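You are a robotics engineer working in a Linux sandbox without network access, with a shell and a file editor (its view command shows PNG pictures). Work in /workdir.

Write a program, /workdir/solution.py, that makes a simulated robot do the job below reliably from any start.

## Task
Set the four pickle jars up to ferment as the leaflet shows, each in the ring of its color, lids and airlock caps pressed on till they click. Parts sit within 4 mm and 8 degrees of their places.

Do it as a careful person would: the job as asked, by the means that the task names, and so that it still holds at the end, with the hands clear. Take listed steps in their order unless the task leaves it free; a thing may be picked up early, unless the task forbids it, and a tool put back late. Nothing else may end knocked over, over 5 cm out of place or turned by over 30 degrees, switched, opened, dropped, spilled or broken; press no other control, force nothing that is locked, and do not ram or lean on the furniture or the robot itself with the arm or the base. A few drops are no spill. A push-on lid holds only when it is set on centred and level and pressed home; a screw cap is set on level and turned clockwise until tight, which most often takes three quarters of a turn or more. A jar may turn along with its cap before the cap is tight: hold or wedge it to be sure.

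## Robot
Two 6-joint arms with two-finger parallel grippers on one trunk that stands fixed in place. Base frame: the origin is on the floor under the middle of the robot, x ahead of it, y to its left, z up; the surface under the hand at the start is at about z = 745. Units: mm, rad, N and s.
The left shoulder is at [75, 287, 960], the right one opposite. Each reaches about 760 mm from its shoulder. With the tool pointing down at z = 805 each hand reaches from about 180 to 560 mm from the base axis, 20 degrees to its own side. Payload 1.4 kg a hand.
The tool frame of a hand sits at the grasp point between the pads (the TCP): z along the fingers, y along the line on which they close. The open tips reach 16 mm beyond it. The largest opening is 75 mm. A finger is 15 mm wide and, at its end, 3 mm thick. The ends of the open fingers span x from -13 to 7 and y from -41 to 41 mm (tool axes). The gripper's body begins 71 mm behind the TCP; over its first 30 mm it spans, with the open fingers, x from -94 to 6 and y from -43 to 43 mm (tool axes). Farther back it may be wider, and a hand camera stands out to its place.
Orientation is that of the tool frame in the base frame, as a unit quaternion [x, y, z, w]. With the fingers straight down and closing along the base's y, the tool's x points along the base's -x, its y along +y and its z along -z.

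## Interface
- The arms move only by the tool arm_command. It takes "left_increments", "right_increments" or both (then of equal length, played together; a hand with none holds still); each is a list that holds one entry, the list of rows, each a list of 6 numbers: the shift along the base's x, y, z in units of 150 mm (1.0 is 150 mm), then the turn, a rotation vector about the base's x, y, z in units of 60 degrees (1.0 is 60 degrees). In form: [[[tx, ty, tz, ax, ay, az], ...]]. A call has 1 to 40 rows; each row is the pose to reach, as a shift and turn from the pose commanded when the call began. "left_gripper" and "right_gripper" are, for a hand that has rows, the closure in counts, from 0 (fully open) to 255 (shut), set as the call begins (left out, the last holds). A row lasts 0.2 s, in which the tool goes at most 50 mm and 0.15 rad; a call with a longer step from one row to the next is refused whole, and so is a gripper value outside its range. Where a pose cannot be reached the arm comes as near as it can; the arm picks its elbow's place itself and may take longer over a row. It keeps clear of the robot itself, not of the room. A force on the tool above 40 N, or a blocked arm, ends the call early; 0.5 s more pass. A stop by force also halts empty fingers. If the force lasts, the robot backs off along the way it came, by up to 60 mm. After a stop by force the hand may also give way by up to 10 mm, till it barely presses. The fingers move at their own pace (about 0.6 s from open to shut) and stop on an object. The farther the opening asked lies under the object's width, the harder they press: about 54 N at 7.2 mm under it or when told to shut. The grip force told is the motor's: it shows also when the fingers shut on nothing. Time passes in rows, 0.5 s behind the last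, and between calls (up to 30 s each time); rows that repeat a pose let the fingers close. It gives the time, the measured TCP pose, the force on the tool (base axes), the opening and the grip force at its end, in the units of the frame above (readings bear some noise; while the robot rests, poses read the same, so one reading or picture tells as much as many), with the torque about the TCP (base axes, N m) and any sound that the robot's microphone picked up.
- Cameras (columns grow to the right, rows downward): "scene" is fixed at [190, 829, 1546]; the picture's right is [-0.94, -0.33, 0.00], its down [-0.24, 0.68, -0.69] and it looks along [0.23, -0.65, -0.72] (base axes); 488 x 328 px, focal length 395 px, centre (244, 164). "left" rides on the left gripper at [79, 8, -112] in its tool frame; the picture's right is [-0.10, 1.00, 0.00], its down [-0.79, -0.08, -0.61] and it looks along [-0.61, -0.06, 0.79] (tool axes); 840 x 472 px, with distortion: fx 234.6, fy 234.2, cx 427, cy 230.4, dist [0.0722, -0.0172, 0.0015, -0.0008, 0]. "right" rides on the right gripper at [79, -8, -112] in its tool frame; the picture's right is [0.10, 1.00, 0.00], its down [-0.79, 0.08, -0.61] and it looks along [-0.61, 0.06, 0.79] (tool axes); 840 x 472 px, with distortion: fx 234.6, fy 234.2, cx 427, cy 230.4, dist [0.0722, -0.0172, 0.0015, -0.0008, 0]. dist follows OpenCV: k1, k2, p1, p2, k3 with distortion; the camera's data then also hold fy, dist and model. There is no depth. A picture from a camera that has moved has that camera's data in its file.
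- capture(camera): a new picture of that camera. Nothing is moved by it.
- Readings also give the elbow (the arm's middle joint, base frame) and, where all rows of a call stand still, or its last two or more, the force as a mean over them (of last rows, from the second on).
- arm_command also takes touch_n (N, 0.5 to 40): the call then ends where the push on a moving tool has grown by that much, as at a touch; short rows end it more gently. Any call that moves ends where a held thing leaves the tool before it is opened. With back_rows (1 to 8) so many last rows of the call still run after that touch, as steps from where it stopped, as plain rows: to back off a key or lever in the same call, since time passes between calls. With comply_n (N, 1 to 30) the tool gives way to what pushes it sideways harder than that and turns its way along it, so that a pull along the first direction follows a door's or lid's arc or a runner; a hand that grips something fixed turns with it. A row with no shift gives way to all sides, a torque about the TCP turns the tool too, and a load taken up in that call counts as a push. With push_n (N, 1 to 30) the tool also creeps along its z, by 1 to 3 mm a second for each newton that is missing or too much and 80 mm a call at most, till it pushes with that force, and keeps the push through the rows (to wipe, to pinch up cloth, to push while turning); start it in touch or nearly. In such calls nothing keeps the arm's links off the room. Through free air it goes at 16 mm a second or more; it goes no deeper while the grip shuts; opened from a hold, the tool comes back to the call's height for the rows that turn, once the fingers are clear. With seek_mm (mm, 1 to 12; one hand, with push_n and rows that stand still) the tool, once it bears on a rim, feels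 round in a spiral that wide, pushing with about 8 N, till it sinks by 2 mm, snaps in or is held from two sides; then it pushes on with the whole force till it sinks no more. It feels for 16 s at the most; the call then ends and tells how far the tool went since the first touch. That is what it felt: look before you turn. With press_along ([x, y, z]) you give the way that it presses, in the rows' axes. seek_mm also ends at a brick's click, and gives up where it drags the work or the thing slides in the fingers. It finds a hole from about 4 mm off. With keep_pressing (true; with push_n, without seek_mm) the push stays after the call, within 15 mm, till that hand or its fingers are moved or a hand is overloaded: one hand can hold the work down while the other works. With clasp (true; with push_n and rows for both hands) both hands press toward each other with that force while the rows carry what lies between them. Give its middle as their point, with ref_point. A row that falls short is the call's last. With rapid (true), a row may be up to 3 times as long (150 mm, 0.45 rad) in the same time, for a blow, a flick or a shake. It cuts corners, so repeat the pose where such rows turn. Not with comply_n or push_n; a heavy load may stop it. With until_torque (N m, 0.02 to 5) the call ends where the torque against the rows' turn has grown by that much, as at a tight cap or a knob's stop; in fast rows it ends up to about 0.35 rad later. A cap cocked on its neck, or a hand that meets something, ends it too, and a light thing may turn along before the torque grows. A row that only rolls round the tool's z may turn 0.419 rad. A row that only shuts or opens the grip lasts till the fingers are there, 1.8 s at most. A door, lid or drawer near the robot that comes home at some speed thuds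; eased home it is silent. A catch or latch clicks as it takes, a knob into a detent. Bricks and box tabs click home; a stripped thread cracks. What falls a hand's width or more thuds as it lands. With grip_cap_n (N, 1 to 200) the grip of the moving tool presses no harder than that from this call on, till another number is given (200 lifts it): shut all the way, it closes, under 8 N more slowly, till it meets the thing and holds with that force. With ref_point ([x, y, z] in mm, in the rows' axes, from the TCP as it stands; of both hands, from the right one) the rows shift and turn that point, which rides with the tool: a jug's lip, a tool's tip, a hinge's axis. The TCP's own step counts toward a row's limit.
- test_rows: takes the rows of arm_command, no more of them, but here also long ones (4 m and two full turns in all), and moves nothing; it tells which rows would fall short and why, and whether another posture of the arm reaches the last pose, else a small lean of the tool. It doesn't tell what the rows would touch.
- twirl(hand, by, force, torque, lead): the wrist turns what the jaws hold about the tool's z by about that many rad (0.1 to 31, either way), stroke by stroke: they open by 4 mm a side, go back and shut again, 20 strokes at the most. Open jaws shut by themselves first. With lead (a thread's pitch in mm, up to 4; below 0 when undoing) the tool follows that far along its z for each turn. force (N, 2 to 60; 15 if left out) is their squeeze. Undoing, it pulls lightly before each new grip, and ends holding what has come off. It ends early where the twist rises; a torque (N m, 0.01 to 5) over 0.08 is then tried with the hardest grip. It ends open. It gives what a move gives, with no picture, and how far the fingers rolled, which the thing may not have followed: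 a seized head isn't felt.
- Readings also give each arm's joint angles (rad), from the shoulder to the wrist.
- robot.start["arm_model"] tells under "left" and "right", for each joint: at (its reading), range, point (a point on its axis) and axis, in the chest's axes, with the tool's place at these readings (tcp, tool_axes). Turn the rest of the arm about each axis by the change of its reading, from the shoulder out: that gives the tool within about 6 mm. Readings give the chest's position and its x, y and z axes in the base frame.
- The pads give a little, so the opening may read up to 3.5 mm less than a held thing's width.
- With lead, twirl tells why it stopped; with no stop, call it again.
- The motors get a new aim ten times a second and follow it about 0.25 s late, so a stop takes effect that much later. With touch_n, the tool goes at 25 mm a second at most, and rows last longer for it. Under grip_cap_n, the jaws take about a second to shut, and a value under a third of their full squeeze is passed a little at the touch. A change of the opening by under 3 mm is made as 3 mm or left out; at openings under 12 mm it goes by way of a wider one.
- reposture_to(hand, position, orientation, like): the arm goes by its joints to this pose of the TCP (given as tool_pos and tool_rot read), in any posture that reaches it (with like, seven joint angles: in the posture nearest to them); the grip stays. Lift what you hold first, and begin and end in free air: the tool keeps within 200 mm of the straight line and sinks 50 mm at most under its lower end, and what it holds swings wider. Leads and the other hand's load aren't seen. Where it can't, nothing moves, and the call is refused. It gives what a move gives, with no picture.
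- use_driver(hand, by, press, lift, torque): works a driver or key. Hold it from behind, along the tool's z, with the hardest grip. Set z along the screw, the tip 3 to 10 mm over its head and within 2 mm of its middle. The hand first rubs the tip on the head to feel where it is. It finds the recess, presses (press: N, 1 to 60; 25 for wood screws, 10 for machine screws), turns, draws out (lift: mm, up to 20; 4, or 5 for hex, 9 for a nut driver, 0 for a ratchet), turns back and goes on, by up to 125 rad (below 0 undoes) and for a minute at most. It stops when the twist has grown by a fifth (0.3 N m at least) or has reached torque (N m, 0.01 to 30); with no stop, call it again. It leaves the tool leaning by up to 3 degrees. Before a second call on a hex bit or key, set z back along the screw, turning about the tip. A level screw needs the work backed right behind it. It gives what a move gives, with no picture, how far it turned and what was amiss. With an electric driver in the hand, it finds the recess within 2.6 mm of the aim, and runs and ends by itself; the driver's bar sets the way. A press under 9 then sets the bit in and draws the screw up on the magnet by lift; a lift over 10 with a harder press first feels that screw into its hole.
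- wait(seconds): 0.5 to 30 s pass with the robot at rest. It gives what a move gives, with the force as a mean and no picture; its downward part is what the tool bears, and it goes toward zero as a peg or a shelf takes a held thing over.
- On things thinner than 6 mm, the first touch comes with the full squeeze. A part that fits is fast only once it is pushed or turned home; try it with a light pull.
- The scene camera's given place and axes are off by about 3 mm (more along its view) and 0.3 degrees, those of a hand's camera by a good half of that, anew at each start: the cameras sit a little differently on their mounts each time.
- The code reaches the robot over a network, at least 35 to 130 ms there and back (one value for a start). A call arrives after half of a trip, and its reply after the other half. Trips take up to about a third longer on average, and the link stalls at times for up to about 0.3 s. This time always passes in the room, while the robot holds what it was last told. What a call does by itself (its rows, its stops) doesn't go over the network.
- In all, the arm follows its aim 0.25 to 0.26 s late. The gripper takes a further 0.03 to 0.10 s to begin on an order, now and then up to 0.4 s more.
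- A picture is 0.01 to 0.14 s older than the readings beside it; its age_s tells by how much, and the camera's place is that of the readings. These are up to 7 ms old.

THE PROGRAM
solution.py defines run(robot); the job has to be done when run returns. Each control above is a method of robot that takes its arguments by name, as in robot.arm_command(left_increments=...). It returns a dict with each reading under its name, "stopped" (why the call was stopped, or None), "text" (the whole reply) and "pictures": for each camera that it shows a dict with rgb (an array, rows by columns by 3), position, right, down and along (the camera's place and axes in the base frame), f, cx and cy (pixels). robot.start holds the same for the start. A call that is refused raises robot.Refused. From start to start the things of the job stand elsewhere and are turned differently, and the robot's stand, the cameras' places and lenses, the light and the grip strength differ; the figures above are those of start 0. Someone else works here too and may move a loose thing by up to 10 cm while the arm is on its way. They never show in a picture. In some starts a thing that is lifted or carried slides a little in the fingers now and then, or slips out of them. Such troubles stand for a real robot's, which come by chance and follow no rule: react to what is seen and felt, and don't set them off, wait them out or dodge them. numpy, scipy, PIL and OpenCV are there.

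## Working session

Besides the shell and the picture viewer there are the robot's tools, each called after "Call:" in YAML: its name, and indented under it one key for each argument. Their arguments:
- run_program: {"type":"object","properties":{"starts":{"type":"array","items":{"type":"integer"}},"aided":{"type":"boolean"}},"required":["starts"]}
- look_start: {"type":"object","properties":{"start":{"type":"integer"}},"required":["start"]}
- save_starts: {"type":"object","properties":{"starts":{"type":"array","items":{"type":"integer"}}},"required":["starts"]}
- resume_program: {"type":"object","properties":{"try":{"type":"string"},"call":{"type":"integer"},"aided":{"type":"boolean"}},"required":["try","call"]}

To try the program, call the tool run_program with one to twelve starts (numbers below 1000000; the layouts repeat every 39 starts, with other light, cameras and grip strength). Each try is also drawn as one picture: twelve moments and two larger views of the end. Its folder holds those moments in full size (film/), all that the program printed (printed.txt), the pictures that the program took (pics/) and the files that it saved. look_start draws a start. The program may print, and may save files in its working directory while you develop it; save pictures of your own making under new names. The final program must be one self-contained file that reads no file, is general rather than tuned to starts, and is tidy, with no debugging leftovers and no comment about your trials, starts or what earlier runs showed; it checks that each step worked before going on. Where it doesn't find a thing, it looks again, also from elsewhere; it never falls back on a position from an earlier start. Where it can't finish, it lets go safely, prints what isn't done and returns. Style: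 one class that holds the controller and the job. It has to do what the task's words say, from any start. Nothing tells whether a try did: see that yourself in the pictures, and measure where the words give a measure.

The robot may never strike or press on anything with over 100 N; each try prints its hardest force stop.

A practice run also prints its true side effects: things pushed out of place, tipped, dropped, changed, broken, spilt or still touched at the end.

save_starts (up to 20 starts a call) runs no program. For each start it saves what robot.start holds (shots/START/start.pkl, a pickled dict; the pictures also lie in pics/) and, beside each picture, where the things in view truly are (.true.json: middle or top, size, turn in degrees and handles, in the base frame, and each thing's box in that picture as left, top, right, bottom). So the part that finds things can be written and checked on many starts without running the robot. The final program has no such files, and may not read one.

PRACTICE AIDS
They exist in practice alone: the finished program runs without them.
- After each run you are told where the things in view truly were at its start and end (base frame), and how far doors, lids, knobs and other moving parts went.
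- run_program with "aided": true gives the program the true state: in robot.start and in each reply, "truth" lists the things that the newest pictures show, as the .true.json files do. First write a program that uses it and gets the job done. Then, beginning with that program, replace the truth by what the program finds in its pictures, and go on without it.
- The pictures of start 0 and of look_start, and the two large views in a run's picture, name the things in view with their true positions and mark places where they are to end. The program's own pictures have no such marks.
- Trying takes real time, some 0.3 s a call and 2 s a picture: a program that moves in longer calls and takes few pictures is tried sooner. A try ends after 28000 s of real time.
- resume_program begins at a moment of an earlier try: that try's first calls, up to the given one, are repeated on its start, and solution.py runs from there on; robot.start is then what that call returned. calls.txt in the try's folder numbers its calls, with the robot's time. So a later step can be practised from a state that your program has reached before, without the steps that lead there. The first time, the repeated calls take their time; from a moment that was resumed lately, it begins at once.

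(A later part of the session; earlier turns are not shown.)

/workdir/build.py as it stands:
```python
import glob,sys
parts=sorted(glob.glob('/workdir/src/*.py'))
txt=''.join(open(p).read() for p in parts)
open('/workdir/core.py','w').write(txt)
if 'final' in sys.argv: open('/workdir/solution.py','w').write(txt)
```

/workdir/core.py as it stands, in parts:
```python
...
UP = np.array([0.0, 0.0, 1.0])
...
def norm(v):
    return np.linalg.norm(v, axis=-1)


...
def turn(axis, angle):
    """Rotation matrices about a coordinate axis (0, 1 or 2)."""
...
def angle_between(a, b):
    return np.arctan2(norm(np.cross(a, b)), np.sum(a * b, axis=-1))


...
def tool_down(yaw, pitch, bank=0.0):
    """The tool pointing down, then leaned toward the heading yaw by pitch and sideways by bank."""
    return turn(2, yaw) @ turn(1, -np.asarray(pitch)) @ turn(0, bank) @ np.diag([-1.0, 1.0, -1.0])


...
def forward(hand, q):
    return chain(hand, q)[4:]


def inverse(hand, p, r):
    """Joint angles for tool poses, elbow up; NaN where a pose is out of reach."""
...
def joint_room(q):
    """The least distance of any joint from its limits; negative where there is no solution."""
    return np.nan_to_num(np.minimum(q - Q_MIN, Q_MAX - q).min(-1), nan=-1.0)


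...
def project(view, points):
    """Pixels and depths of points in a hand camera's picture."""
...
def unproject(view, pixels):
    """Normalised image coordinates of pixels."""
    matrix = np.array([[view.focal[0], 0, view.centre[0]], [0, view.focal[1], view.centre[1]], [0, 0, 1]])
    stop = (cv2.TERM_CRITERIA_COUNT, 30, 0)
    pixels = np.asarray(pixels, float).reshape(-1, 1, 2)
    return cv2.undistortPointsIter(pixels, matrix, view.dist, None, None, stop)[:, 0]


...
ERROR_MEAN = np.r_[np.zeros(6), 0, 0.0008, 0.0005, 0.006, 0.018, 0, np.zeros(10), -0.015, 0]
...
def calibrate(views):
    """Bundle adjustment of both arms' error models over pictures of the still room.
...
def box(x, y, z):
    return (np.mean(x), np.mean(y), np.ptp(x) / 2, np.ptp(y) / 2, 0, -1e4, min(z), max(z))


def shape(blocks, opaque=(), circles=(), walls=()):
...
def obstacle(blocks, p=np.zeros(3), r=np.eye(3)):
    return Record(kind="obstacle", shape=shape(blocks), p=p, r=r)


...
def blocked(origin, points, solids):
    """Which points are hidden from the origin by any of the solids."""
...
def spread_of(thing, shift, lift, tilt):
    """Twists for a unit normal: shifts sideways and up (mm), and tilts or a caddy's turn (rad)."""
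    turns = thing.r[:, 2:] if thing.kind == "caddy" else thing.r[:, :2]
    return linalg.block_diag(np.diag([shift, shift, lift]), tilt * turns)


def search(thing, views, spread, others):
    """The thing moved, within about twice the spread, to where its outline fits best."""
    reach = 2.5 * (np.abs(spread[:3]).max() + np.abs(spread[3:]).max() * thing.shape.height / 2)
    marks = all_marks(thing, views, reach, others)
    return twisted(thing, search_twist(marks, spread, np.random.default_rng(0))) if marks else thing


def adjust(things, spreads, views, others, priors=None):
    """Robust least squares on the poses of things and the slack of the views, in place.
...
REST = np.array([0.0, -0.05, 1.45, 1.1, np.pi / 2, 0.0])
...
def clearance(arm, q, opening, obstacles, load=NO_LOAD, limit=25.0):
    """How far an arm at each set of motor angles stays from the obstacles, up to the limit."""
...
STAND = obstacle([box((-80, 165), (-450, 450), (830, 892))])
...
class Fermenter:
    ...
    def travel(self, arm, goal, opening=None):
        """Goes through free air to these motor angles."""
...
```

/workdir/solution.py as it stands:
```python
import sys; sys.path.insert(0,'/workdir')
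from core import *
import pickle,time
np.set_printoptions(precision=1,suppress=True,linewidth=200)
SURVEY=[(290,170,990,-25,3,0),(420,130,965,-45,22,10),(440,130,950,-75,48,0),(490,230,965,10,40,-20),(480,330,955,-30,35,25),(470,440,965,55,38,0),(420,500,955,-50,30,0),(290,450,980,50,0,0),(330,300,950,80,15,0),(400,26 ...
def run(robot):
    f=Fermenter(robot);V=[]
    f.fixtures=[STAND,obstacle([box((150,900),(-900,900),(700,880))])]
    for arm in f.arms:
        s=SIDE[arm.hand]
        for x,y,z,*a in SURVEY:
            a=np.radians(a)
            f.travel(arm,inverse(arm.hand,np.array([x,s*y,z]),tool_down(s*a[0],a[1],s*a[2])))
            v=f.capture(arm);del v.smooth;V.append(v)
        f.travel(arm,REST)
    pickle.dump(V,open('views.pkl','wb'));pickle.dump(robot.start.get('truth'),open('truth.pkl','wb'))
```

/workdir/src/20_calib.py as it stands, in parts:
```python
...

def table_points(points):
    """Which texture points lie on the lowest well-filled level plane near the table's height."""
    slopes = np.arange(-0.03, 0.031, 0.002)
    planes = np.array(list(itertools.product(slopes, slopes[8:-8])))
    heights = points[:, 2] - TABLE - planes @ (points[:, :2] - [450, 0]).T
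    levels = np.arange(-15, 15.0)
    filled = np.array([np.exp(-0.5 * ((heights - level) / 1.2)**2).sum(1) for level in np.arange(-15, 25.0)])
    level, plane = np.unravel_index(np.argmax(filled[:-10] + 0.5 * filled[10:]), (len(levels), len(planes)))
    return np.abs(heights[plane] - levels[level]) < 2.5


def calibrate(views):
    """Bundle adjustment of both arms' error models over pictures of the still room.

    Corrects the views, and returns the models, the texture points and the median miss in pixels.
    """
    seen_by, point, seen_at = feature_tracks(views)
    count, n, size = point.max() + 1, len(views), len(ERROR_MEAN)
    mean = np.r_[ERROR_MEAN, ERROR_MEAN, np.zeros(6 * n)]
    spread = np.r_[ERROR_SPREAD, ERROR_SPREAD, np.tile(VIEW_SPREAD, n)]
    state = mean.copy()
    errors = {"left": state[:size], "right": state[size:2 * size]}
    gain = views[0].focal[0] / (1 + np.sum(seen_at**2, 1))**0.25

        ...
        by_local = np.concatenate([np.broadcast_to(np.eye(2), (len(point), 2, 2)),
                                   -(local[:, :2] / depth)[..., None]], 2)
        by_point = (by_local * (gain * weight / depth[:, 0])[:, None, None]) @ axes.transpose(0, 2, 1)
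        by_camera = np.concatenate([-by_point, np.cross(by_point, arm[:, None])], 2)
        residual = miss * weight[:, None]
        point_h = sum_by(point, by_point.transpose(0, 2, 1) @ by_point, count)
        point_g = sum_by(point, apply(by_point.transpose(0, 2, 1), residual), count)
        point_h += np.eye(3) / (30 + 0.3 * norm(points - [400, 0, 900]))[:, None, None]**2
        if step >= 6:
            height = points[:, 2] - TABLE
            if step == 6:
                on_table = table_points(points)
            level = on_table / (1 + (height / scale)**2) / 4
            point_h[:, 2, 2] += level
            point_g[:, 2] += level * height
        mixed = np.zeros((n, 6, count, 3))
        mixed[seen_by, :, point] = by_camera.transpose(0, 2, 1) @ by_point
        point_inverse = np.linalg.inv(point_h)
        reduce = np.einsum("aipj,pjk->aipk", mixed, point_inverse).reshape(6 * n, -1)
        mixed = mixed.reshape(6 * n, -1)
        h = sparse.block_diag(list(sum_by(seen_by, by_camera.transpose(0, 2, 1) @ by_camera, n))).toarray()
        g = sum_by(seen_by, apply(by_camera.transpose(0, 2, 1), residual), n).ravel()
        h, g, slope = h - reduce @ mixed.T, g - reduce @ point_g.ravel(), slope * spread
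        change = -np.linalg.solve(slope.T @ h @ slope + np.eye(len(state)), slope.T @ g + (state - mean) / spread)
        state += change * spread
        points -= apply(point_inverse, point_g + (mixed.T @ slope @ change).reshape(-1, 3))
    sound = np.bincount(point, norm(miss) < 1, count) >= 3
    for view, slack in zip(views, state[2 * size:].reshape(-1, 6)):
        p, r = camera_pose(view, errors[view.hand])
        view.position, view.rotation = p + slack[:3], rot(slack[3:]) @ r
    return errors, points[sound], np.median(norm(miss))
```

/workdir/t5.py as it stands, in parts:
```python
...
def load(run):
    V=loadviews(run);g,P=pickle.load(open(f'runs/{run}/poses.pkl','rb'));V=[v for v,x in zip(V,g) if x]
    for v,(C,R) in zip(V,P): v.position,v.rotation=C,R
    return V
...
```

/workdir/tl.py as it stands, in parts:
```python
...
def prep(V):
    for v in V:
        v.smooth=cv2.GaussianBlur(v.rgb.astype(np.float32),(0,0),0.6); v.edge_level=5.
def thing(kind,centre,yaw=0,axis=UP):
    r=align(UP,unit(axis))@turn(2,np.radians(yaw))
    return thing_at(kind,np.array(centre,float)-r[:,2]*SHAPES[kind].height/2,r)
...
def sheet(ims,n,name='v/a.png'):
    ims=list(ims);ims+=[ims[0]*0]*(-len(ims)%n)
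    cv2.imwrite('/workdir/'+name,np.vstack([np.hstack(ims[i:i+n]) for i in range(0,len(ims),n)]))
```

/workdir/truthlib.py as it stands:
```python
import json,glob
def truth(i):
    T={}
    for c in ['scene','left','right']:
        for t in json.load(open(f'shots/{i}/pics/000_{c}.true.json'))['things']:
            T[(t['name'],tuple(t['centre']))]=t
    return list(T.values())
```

```bash
cd /workdir && export OMP_NUM_THREADS=1 && cat > src/50_find.py <<'E'
# ------------------------------------------------------------------------------ finding things


def clear_of_hands(view):
    """A mask of the picture in which neither hand shows."""
    height, width = view.rgb.shape[:2]
    pixels = np.mgrid[2:height:4, 2:width:4][::-1].reshape(2, -1).T
    rays = np.c_[unproject(view, pixels), np.ones(len(pixels))] @ view.rotation.T
    hidden = np.concatenate([blocked(view.position, view.position + 900 * part, view.hands)
                             for part in np.array_split(rays, 8)])
    mask = cv2.erode(np.uint8(~hidden).reshape(height // 4, -1), np.ones((3, 3)))
    return cv2.resize(mask, (width, height), interpolation=cv2.INTER_NEAREST)


E
python3 build.py; cat >> tl.py <<'E'

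def survey(run):
    import os
    f=f'/workdir/runs/{run}/cal.pkl'
    if os.path.exists(f): V,err,pts=pickle.load(open(f,'rb'))
    else:
        V=pickle.load(open(f'/workdir/runs/{run}/views.pkl','rb'))
        for v in V: v.free=clear_of_hands(v)
        err,pts,med=calibrate(V);print(run,'median',med,len(pts))
        pickle.dump((V,err,pts),open(f,'wb'))
    prep(V);return V,err,pts
E
cat > t10.py <<'E'
from tl import *
from truthlib import truth
for run in sys.argv[1:]:
    t=time.time();V,err,pts=survey(run);print(time.time()-t)
    for h in err: print((err[h].reshape(4,6)*np.array([[1e3]*6,[1e3]*6,[1,1,1,1e3,1e3,1e3],[1,1,1,1e3,1e3,1e3]])).ravel())
    T=truth(int(run.split('start')[1])%39)
    T=[thing(x['name'].split()[-1],x['centre'],x['yaw']) for x in T if x['tilt']==0]
    for t0 in T:
        t=t0
        for sp in (4,1.5): t=search(t,V,spread_of(t,sp,sp,.01),[])
        s=adjust([t],[spread_of(t,3,3,.03)],V,[])
        print(t.kind,t0.p,t.p-t0.p,np.degrees(angle_between(t.r[:,2],UP)).round(1),np.round(s[0],2))
ims=[cv2.resize((v.rgb[...,::-1]*(0.5+0.5*v.free[...,None])).astype(np.uint8)[::-1,::-1],None,fx=.58,fy=.58,interpolation=cv2.INTER_AREA) for v in V]
sheet(ims,4)
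E
python3 t10.py 011_start25 011_start18 011_start32
```

```text
011_start25 median 0.22145514820082857 221
12.984379053115845
[-0.12  4.4  -2.   16.51  2.27 32.11  0.    0.84  0.44  4.78 11.61  0.   -2.53 -0.33  3.02 -0.36 -1.44  0.01  0.38  1.03 -0.6   0.77 -9.77  0.  ]
[  5.59   7.26  -0.12  19.45  14.07 101.36   0.     0.88   0.42   3.57  17.79   0.    -1.77   1.72   0.31   0.67  -0.4   -0.52  -0.38  -1.03  -0.85  -0.6  -11.9    0.1 ]
caddy [440.   50.  744.5] [-5.64  2.2   2.29] 0.0 [   0.56 1959.45]
jar [530. 365. 755.] [-2.36  1.31 -0.73] 0.8 [   0.56 1026.26]
weight [389. 318. 755.] [-5.13  0.81  0.54] 0.9 [  0.66 500.04]
airlock [ 274. -402.  745.] [-5.36  1.65  1.39] 0.6 [  0.62 264.57]
jar [388. 430. 755.] [-5.28  1.35  0.07] 0.6 [  0.63 898.64]
weight [386. 229. 755.] [-5.32  0.64  0.22] 0.2 [  0.67 516.14]
airlock [ 528. -381.  745.] [-5.06  2.82 -0.36] 0.8 [  0.67 379.73]
jar [512. 483. 755.] [-3.12  1.87 -1.28] 0.8 [  0.57 790.84]
weight [297. 363. 755.] [-4.64 -0.    0.24] 0.3 [  0.66 486.23]
airlock [ 354. -329.  755.] [-5.26  2.76  0.99] 0.5 [  0.63 375.06]
jar [555. 279. 755.] [-3.43  0.39 -1.43] 0.3 [   0.63 1320.03]
weight [321. 288. 755.] [-4.91  0.6   0.03] 0.7 [  0.69 541.46]
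airlock [ 292. -281.  755.] [-4.8   2.22  1.06] 0.8 [  0.59 371.87]
cap [ 306. -107.  755.] [-4.75  1.2   0.69] 0.6 [  0.8  272.94]
lid [ 510. -240.  755.] [-4.88  1.87 -1.14] 0.4 [  0.79 927.41]
011_start18 median 0.2619796066333791 265
12.343595266342163
[-10.9   -1.06  -1.06  10.67  -6.9    6.63   0.     0.96   0.52   4.15  12.47   0.    -0.85  -0.54  -0.98   0.16  -2.54   0.23   0.17   0.73   1.65   2.45  -6.2    0.2 ]
[ -8.36   6.28  -5.12   7.44 -53.59  25.73   0.     1.11   0.24   5.11  12.85   0.    -0.     1.4   -0.34  -2.79  -2.02  -0.58  -0.15  -0.74  -0.14  -2.86 -12.09  -0.15]
caddy [463.  120.  744.5] [-4.21  8.21  4.74] 0.0 [   0.58 2002.36]
jar [582. 387. 755.] [-3.44  8.05  1.06] 1.2 [   0.53 1280.97]
weight [453. 412. 755.] [-5.53  5.43  2.62] 1.3 [  0.6  392.49]
airlock [ 627. -348.  745.] [ 1.11  6.52 -0.99] 0.6 [  0.67 569.44]
jar [479. 495. 755.] [-5.69  5.81  2.38] 0.2 [  0.62 754.25]
weight [531. 289. 755.] [-4.31  6.71  1.31] 0.5 [  0.6 623.7]
airlock [ 516. -332.  745.] [0.04 6.81 0.04] 1.3 [  0.62 426.23]
jar [569. 500. 755.] [-3.95 10.46 -0.56] 1.7 [  0.55 824.4 ]
weight [353. 510. 755.] [-6.24  4.12  3.25] 0.5 [  0.61 258.42]
airlock [ 392. -237.  755.] [-0.93  5.89  1.74] 0.3 [  0.61 424.46]
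jar [378. 328. 755.] [-4.57  4.76  2.97] 0.3 [  0.63 953.75]
weight [348. 404. 755.] [-4.76  4.76  2.73] 0.5 [  0.59 469.64]
airlock [ 352. -354.  745.] [0.17 5.58 1.91] 0.8 [  0.63 353.25]
lid [587. -98. 755.] [-1.59  6.63 -0.23] 0.4 [   0.8  1057.79]
cap [331. -83. 755.] [-2.07  4.83  1.98] 1.5 [  0.78 311.96]
lid [ 560. -190.  755.] [-0.54  6.54 -0.45] 0.6 [   0.78 1015.03]
011_start32 median 0.233434339490151 170
11.747214794158936
[  3.96   1.17   9.22 -20.94 -24.04   4.18   0.     1.12   0.78   3.41  17.64   0.     1.21  -0.25  -3.68  -0.99  -1.94   0.16  -0.64  -0.27   1.03   1.43   5.46  -0.07]
[ -5.46  14.66   9.25   2.78   5.55 -48.02   0.     0.72   0.58   6.78  13.11   0.     1.85   0.07   0.89   0.56  -0.48  -0.21   0.64   0.27  -2.41  -2.04  -2.28  -0.1 ]
caddy [485.    8.  744.5] [-6.1  -6.77 -9.98] 0.0 [   0.56 2236.33]
jar [564. 299. 755.] [ -0.82  -7.31 -12.95] 0.4 [   0.57 1442.64]
weight [405. 290. 755.] [ -1.72  -5.61 -10.33] 0.8 [  0.69 508.53]
airlock [ 486. -440.  745.] [-9.   -6.61  0.57] 1.4 [  0.41 324.31]
jar [500. 433. 755.] [ -0.8   -6.56 -11.46] 0.6 [  0.55 895.06]
jar [588. 384. 755.] [ 0.61 -6.73  1.68] 0.4 [   0.4  1328.79]
weight [347. 422. 755.] [-1.46 -4.65 -8.8 ] 1.4 [  0.69 447.62]
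airlock [ 413. -454.  745.] [-9.18 -7.92 -9.33] 0.5 [  0.66 332.39]
weight [328. 330. 755.] [-2.1  -5.1  -8.12] 0.4 [  0.7  493.36]
airlock [ 546. -445.  745.] [-5.24 -2.81 -8.92] 0.8 [  0.41 459.63]
lid [ 581. -187.  755.] [-6.   -7.97 -0.82] 1.7 [   0.44 1012.65]
lid [ 560. -290.  755.] [-7.4  -7.9   0.41] 1.2 [   0.46 1072.32]
```

View /workdir/v/a.png

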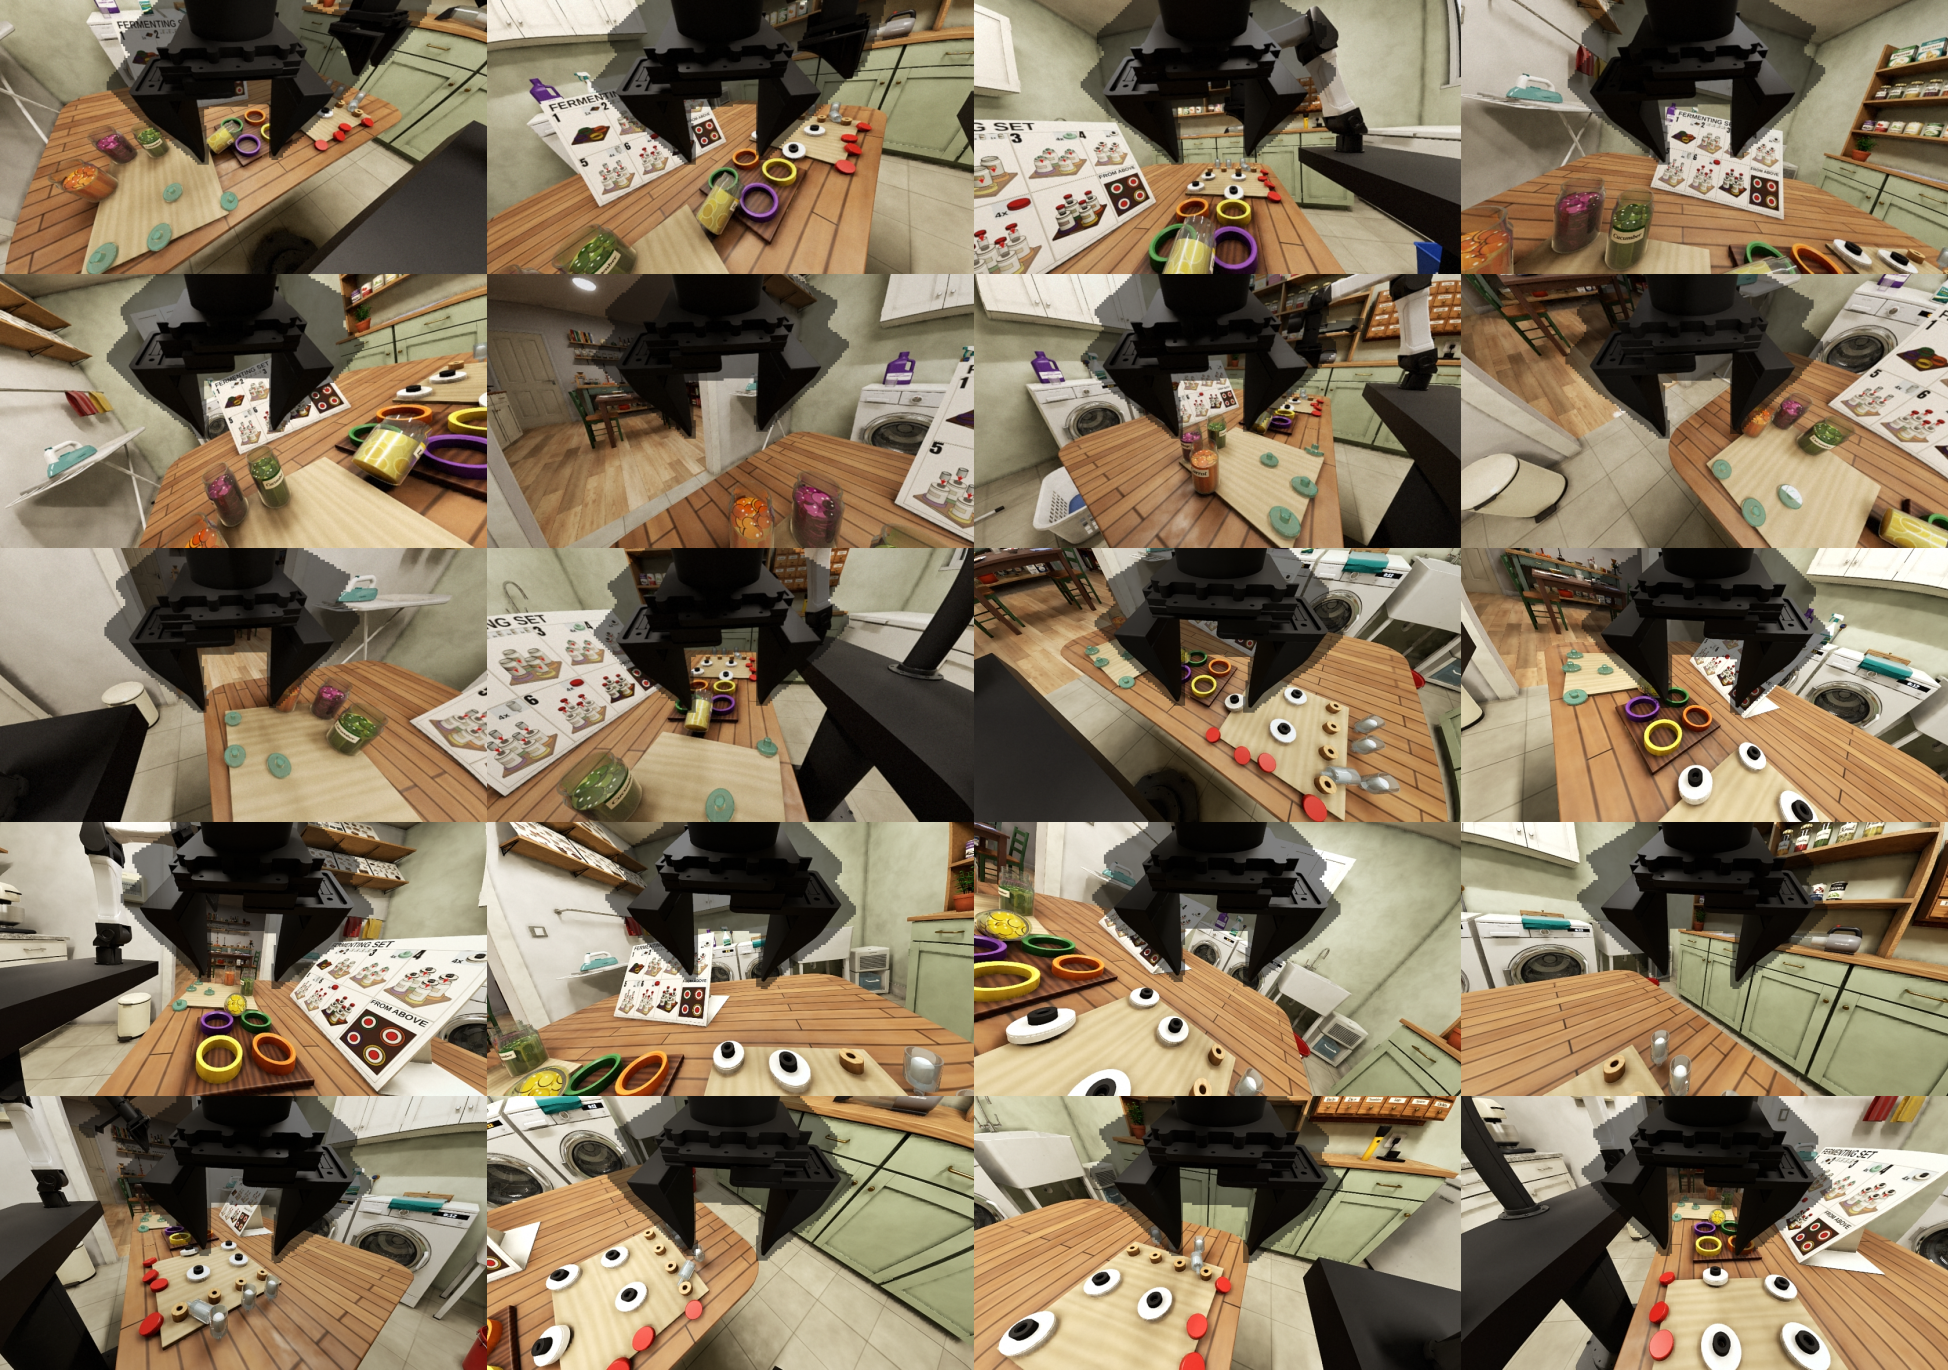

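```bash
cd /workdir && export OMP_NUM_THREADS=1 && cat > t11.py <<'E'
from tl import *
V,err,pts=survey('011_start25');v0=V[0];p0,r0=forward('left',v0.q);c=r0.T@(v0.told[0]-p0);Rc=r0.T@v0.told[1];free=V[1].free
rng=np.random.default_rng(0);N=30000
P=np.c_[rng.integers(22,50,N)*10,rng.integers(8,56,N)*10,rng.integers(93,103,N)*10].astype(float);A=np.c_[rng.integers(-20,21,N)*5,rng.integers(0,11,N)*5,rng.integers(-6,7,N)*5*(rng.random(N)<.5)]
R=tool_down(*np.radians(A).T);q=inverse('left',P,R);ok=joint_room(q)>.2
arm=Record(hand='left',error=ERROR_MEAN*0)
P,A,R,q=P[ok],A[ok],R[ok],q[ok]
leaf=obstacle([box((-300,0),(-350,350),(-400,400))],np.array([560,0,745.]),turn(1,np.radians(31))@turn(2,np.pi))
ok=np.concatenate([clearance(arm,x,75,[STAND,obstacle([box((150,900),(-900,900),(700,890))]),leaf],limit=30)>=29 for x in np.array_split(q,20)]);P,A,R,q=P[ok],A[ok],R[ok],q[ok];print(len(q))
G=np.array([(x,y,z) for x in range(230,731,50) for y in range(-150,651,50) for z in (765,)],float)
wt=np.where(G[:,1]<50,.5,1)*np.where((G[:,0]>650)|(G[:,1]>560),.5,1)
I=[]
for p,r in zip(P,R):
    v=Record(**{**vars(v0),'position':p+r@c,'rotation':r@Rc});uv,d=project(v,G);i=np.round(uv).astype(int)
    s=(d>0)&(i>=20).all(1)&(i<[820,452]).all(1);s[s]=free[i[s,1],i[s,0]]>0
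    ray=G-v.position;D=norm(ray);u=ray/D[:,None]
    I.append((s*(280/D)**2)[:,None,None]*(np.eye(3)-u[:,:,None]*u[:,None]))
I=np.array(I,np.float32);X=np.c_[np.ones(len(q)),(q-q.mean(0))[:,[0,1,3,4,5]]/[.5,.3,.4,.4,.8]]
sel=list(rng.choice(len(q),11))
for it in range(44):
    sel.pop(0);H=I[sel].sum(0)+np.eye(3,dtype=np.float32)*.15;J=X[sel].T@X[sel]+np.eye(6)*.1
    sub=rng.choice(len(q),2500,replace=False) if it<33 else np.arange(len(q))
    sc=np.log(np.linalg.det(H+I[sub]))@wt/wt.sum()+.25*np.log(1+np.einsum('ni,ij,nj->n',X[sub],np.linalg.inv(J),X[sub]))
    sel.append(sub[sc.argmax()])
print(sc.max())
D=np.abs(q[sel][:,None]-q[sel]).max(-1);best=None
for k in range(20000):
    o=rng.permutation(11) if best is None else best[1].copy()
    a,b=np.sort(rng.choice(12,2,replace=False));o[a:b]=o[a:b][::-1];L=D[o[1:],o[:-1]].sum()
    if best is None or L<best[0]: best=(L,o)
sel=np.array(sel)[best[1]]
print([tuple(int(x) for x in np.r_[P[k],A[k]]) for k in sel]);print(q[sel])
print((np.trace(I[sel],axis1=2,axis2=3)>0).sum(0).reshape(11,-1))
E
time python3 t11.py
```

```text
15687
1.7173145128050893
[(490, 390, 960, 95, 45, -30), (440, 150, 940, 80, 5, 0), (230, 80, 940, 45, 25, 0), (220, 80, 950, 15, 45, 5), (220, 220, 940, 15, 40, -10), (220, 370, 950, -20, 50, 20), (220, 550, 950, 0, 30, 0), (220, 510, 940, -25, 50, 0), (410, 550, 940, -45, 30, 0), (480, 350, 940, -100, 0, 0), (460, 180, 950, -90, 50, 25)]
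[[-0.03  0.17  1.91  0.41  2.26  1.16]
 [ 0.3   0.53  1.31  1.32  1.66  1.7 ]
 [ 1.02  0.09  1.89  1.28  1.99  1.83]
 [ 1.27  0.03  1.99  1.2   2.36  1.6 ]
 [ 0.7  -0.88  2.58  0.85  2.01  0.77]
 [-0.72 -1.17  2.69  0.8   1.09 -0.69]
 [-1.14 -0.05  2.    0.95  1.1  -1.08]
 [-1.3   0.05  2.04  1.24  0.71 -1.82]
 [-0.72  0.61  1.19  1.31  1.05 -1.5 ]
 [-0.02  0.56  1.26  1.32  1.57 -1.76]
 [ 0.1   0.1   2.06  0.29  0.86 -1.  ]]
[[ 3  3  3  3  4  3  5  6  6  6  6  7  6  5  3  4  2]
 [ 3  3  3  6  7  8  8  8  8  9  8  7  7  5  5  5  4]
 [ 5  6  7  8  8 10  9  8  8  8  7  7  6  5  6  5  5]
 [ 6  8  8  8  8 10  9  9  9  8  8  7  7  7  5  5  4]
 [ 8  8  8  8  8 10  9  9  9  9  9  9  8  7  7  6  5]
 [ 8  8  8  8  8 10  8  9  9  9  9  9  8  7  7  7  6]
 [ 7  7  7  7  8  8  6  7  7  9  9  8  8  8  8  7  6]
 [ 7  7  7  7  8  8  6  7  8  8  8  8  8  8  8  8  6]
 [ 7  7  7  7  8  8  8  8  8  7  7  7  8  8  8  8  8]
 [ 7  7  7  8  9  9  8  8  7  7  7  6  6  8  8  8  8]
 [ 7  8  8  9  9  9  8  7  7  7  7  5  6  7  8  8  8]]
real	0m8.547s
user	0m7.797s
sys	0m0.748s
```

```bash
cd /workdir && python3 - <<'E'
s=open('src/20_calib.py').read()
a=s.index('def table_points');b=s.index('def calibrate')
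s=s[:a]+s[b:]
a=s.index('        if step >= 6:');b=s.index('        mixed = np.zeros((n, 6, count, 3))')
s=s[:a]+s[b:]
s=s.replace('''        change = -np.linalg.solve(slope.T @ h @ slope + np.eye(len(state)), slope.T @ g + (state - mean) / spread)
''','''        covariance = np.linalg.inv(slope.T @ h @ slope + np.eye(len(state)))
        change = -covariance @ (slope.T @ g + (state - mean) / spread)
''')
s=s.replace('''    return errors, points[sound], np.median(norm(miss))''','''    doubt = spread[:2 * size, None] * np.linalg.cholesky(covariance[:2 * size, :2 * size])
    return Record(errors=errors, doubt=doubt, points=points[sound], miss=np.median(norm(miss)))''')
s=s.replace('''    Corrects the views, and returns the models, the texture points and the median miss in pixels.
''','''    Corrects the views. Returns the models, a root of their covariance, the texture points and
    the median miss in pixels.
''')
open('src/20_calib.py','w').write(s)
s=open('solution.py').read()
import re
s=re.sub('SURVEY=.*','SURVEY=[(490, 390, 960, 95, 45, -30), (440, 150, 940, 80, 5, 0), (230, 90, 950, 45, 25, 0), (230, 90, 960, 15, 45, 5), (230, 220, 950, 15, 40, -10), (230, 370, 960, -20, 50, 20), (230, 550, 950, 0, 30, 0), (230, 510, 950, -25, 50, 0), (410, 550, 940, -45, 30, 0), (480, 350, 940, -100, 0, 0), (460, 180, 950, -90, 50, 25)]',s,1)
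s=s.replace("    for arm in f.arms:\n","    f.travel(f.arms[1],REST)\n    for arm in f.arms:\n")
open('solution.py','w').write(s)
s=open('tl.py').read()
s=s[:s.index('def survey')]+'''def survey(run):
    import os
    f=f'/workdir/runs/{run}/cal.pkl'
    if os.path.exists(f): V,cal=pickle.load(open(f,'rb'))
    else:
        V=pickle.load(open(f'/workdir/runs/{run}/views.pkl','rb'))
        for v in V: v.free=clear_of_hands(v)
        cal=calibrate(V);print(run,'median',cal.miss,len(cal.points))
        pickle.dump((V,cal),open(f,'wb'))
    prep(V);return V,cal
'''
open('tl.py','w').write(s)
E
python3 build.py; rm runs/011*/cal.pkl
```

```text
<stdin>:19: DeprecationWarning: 'count' is passed as positional argument
```

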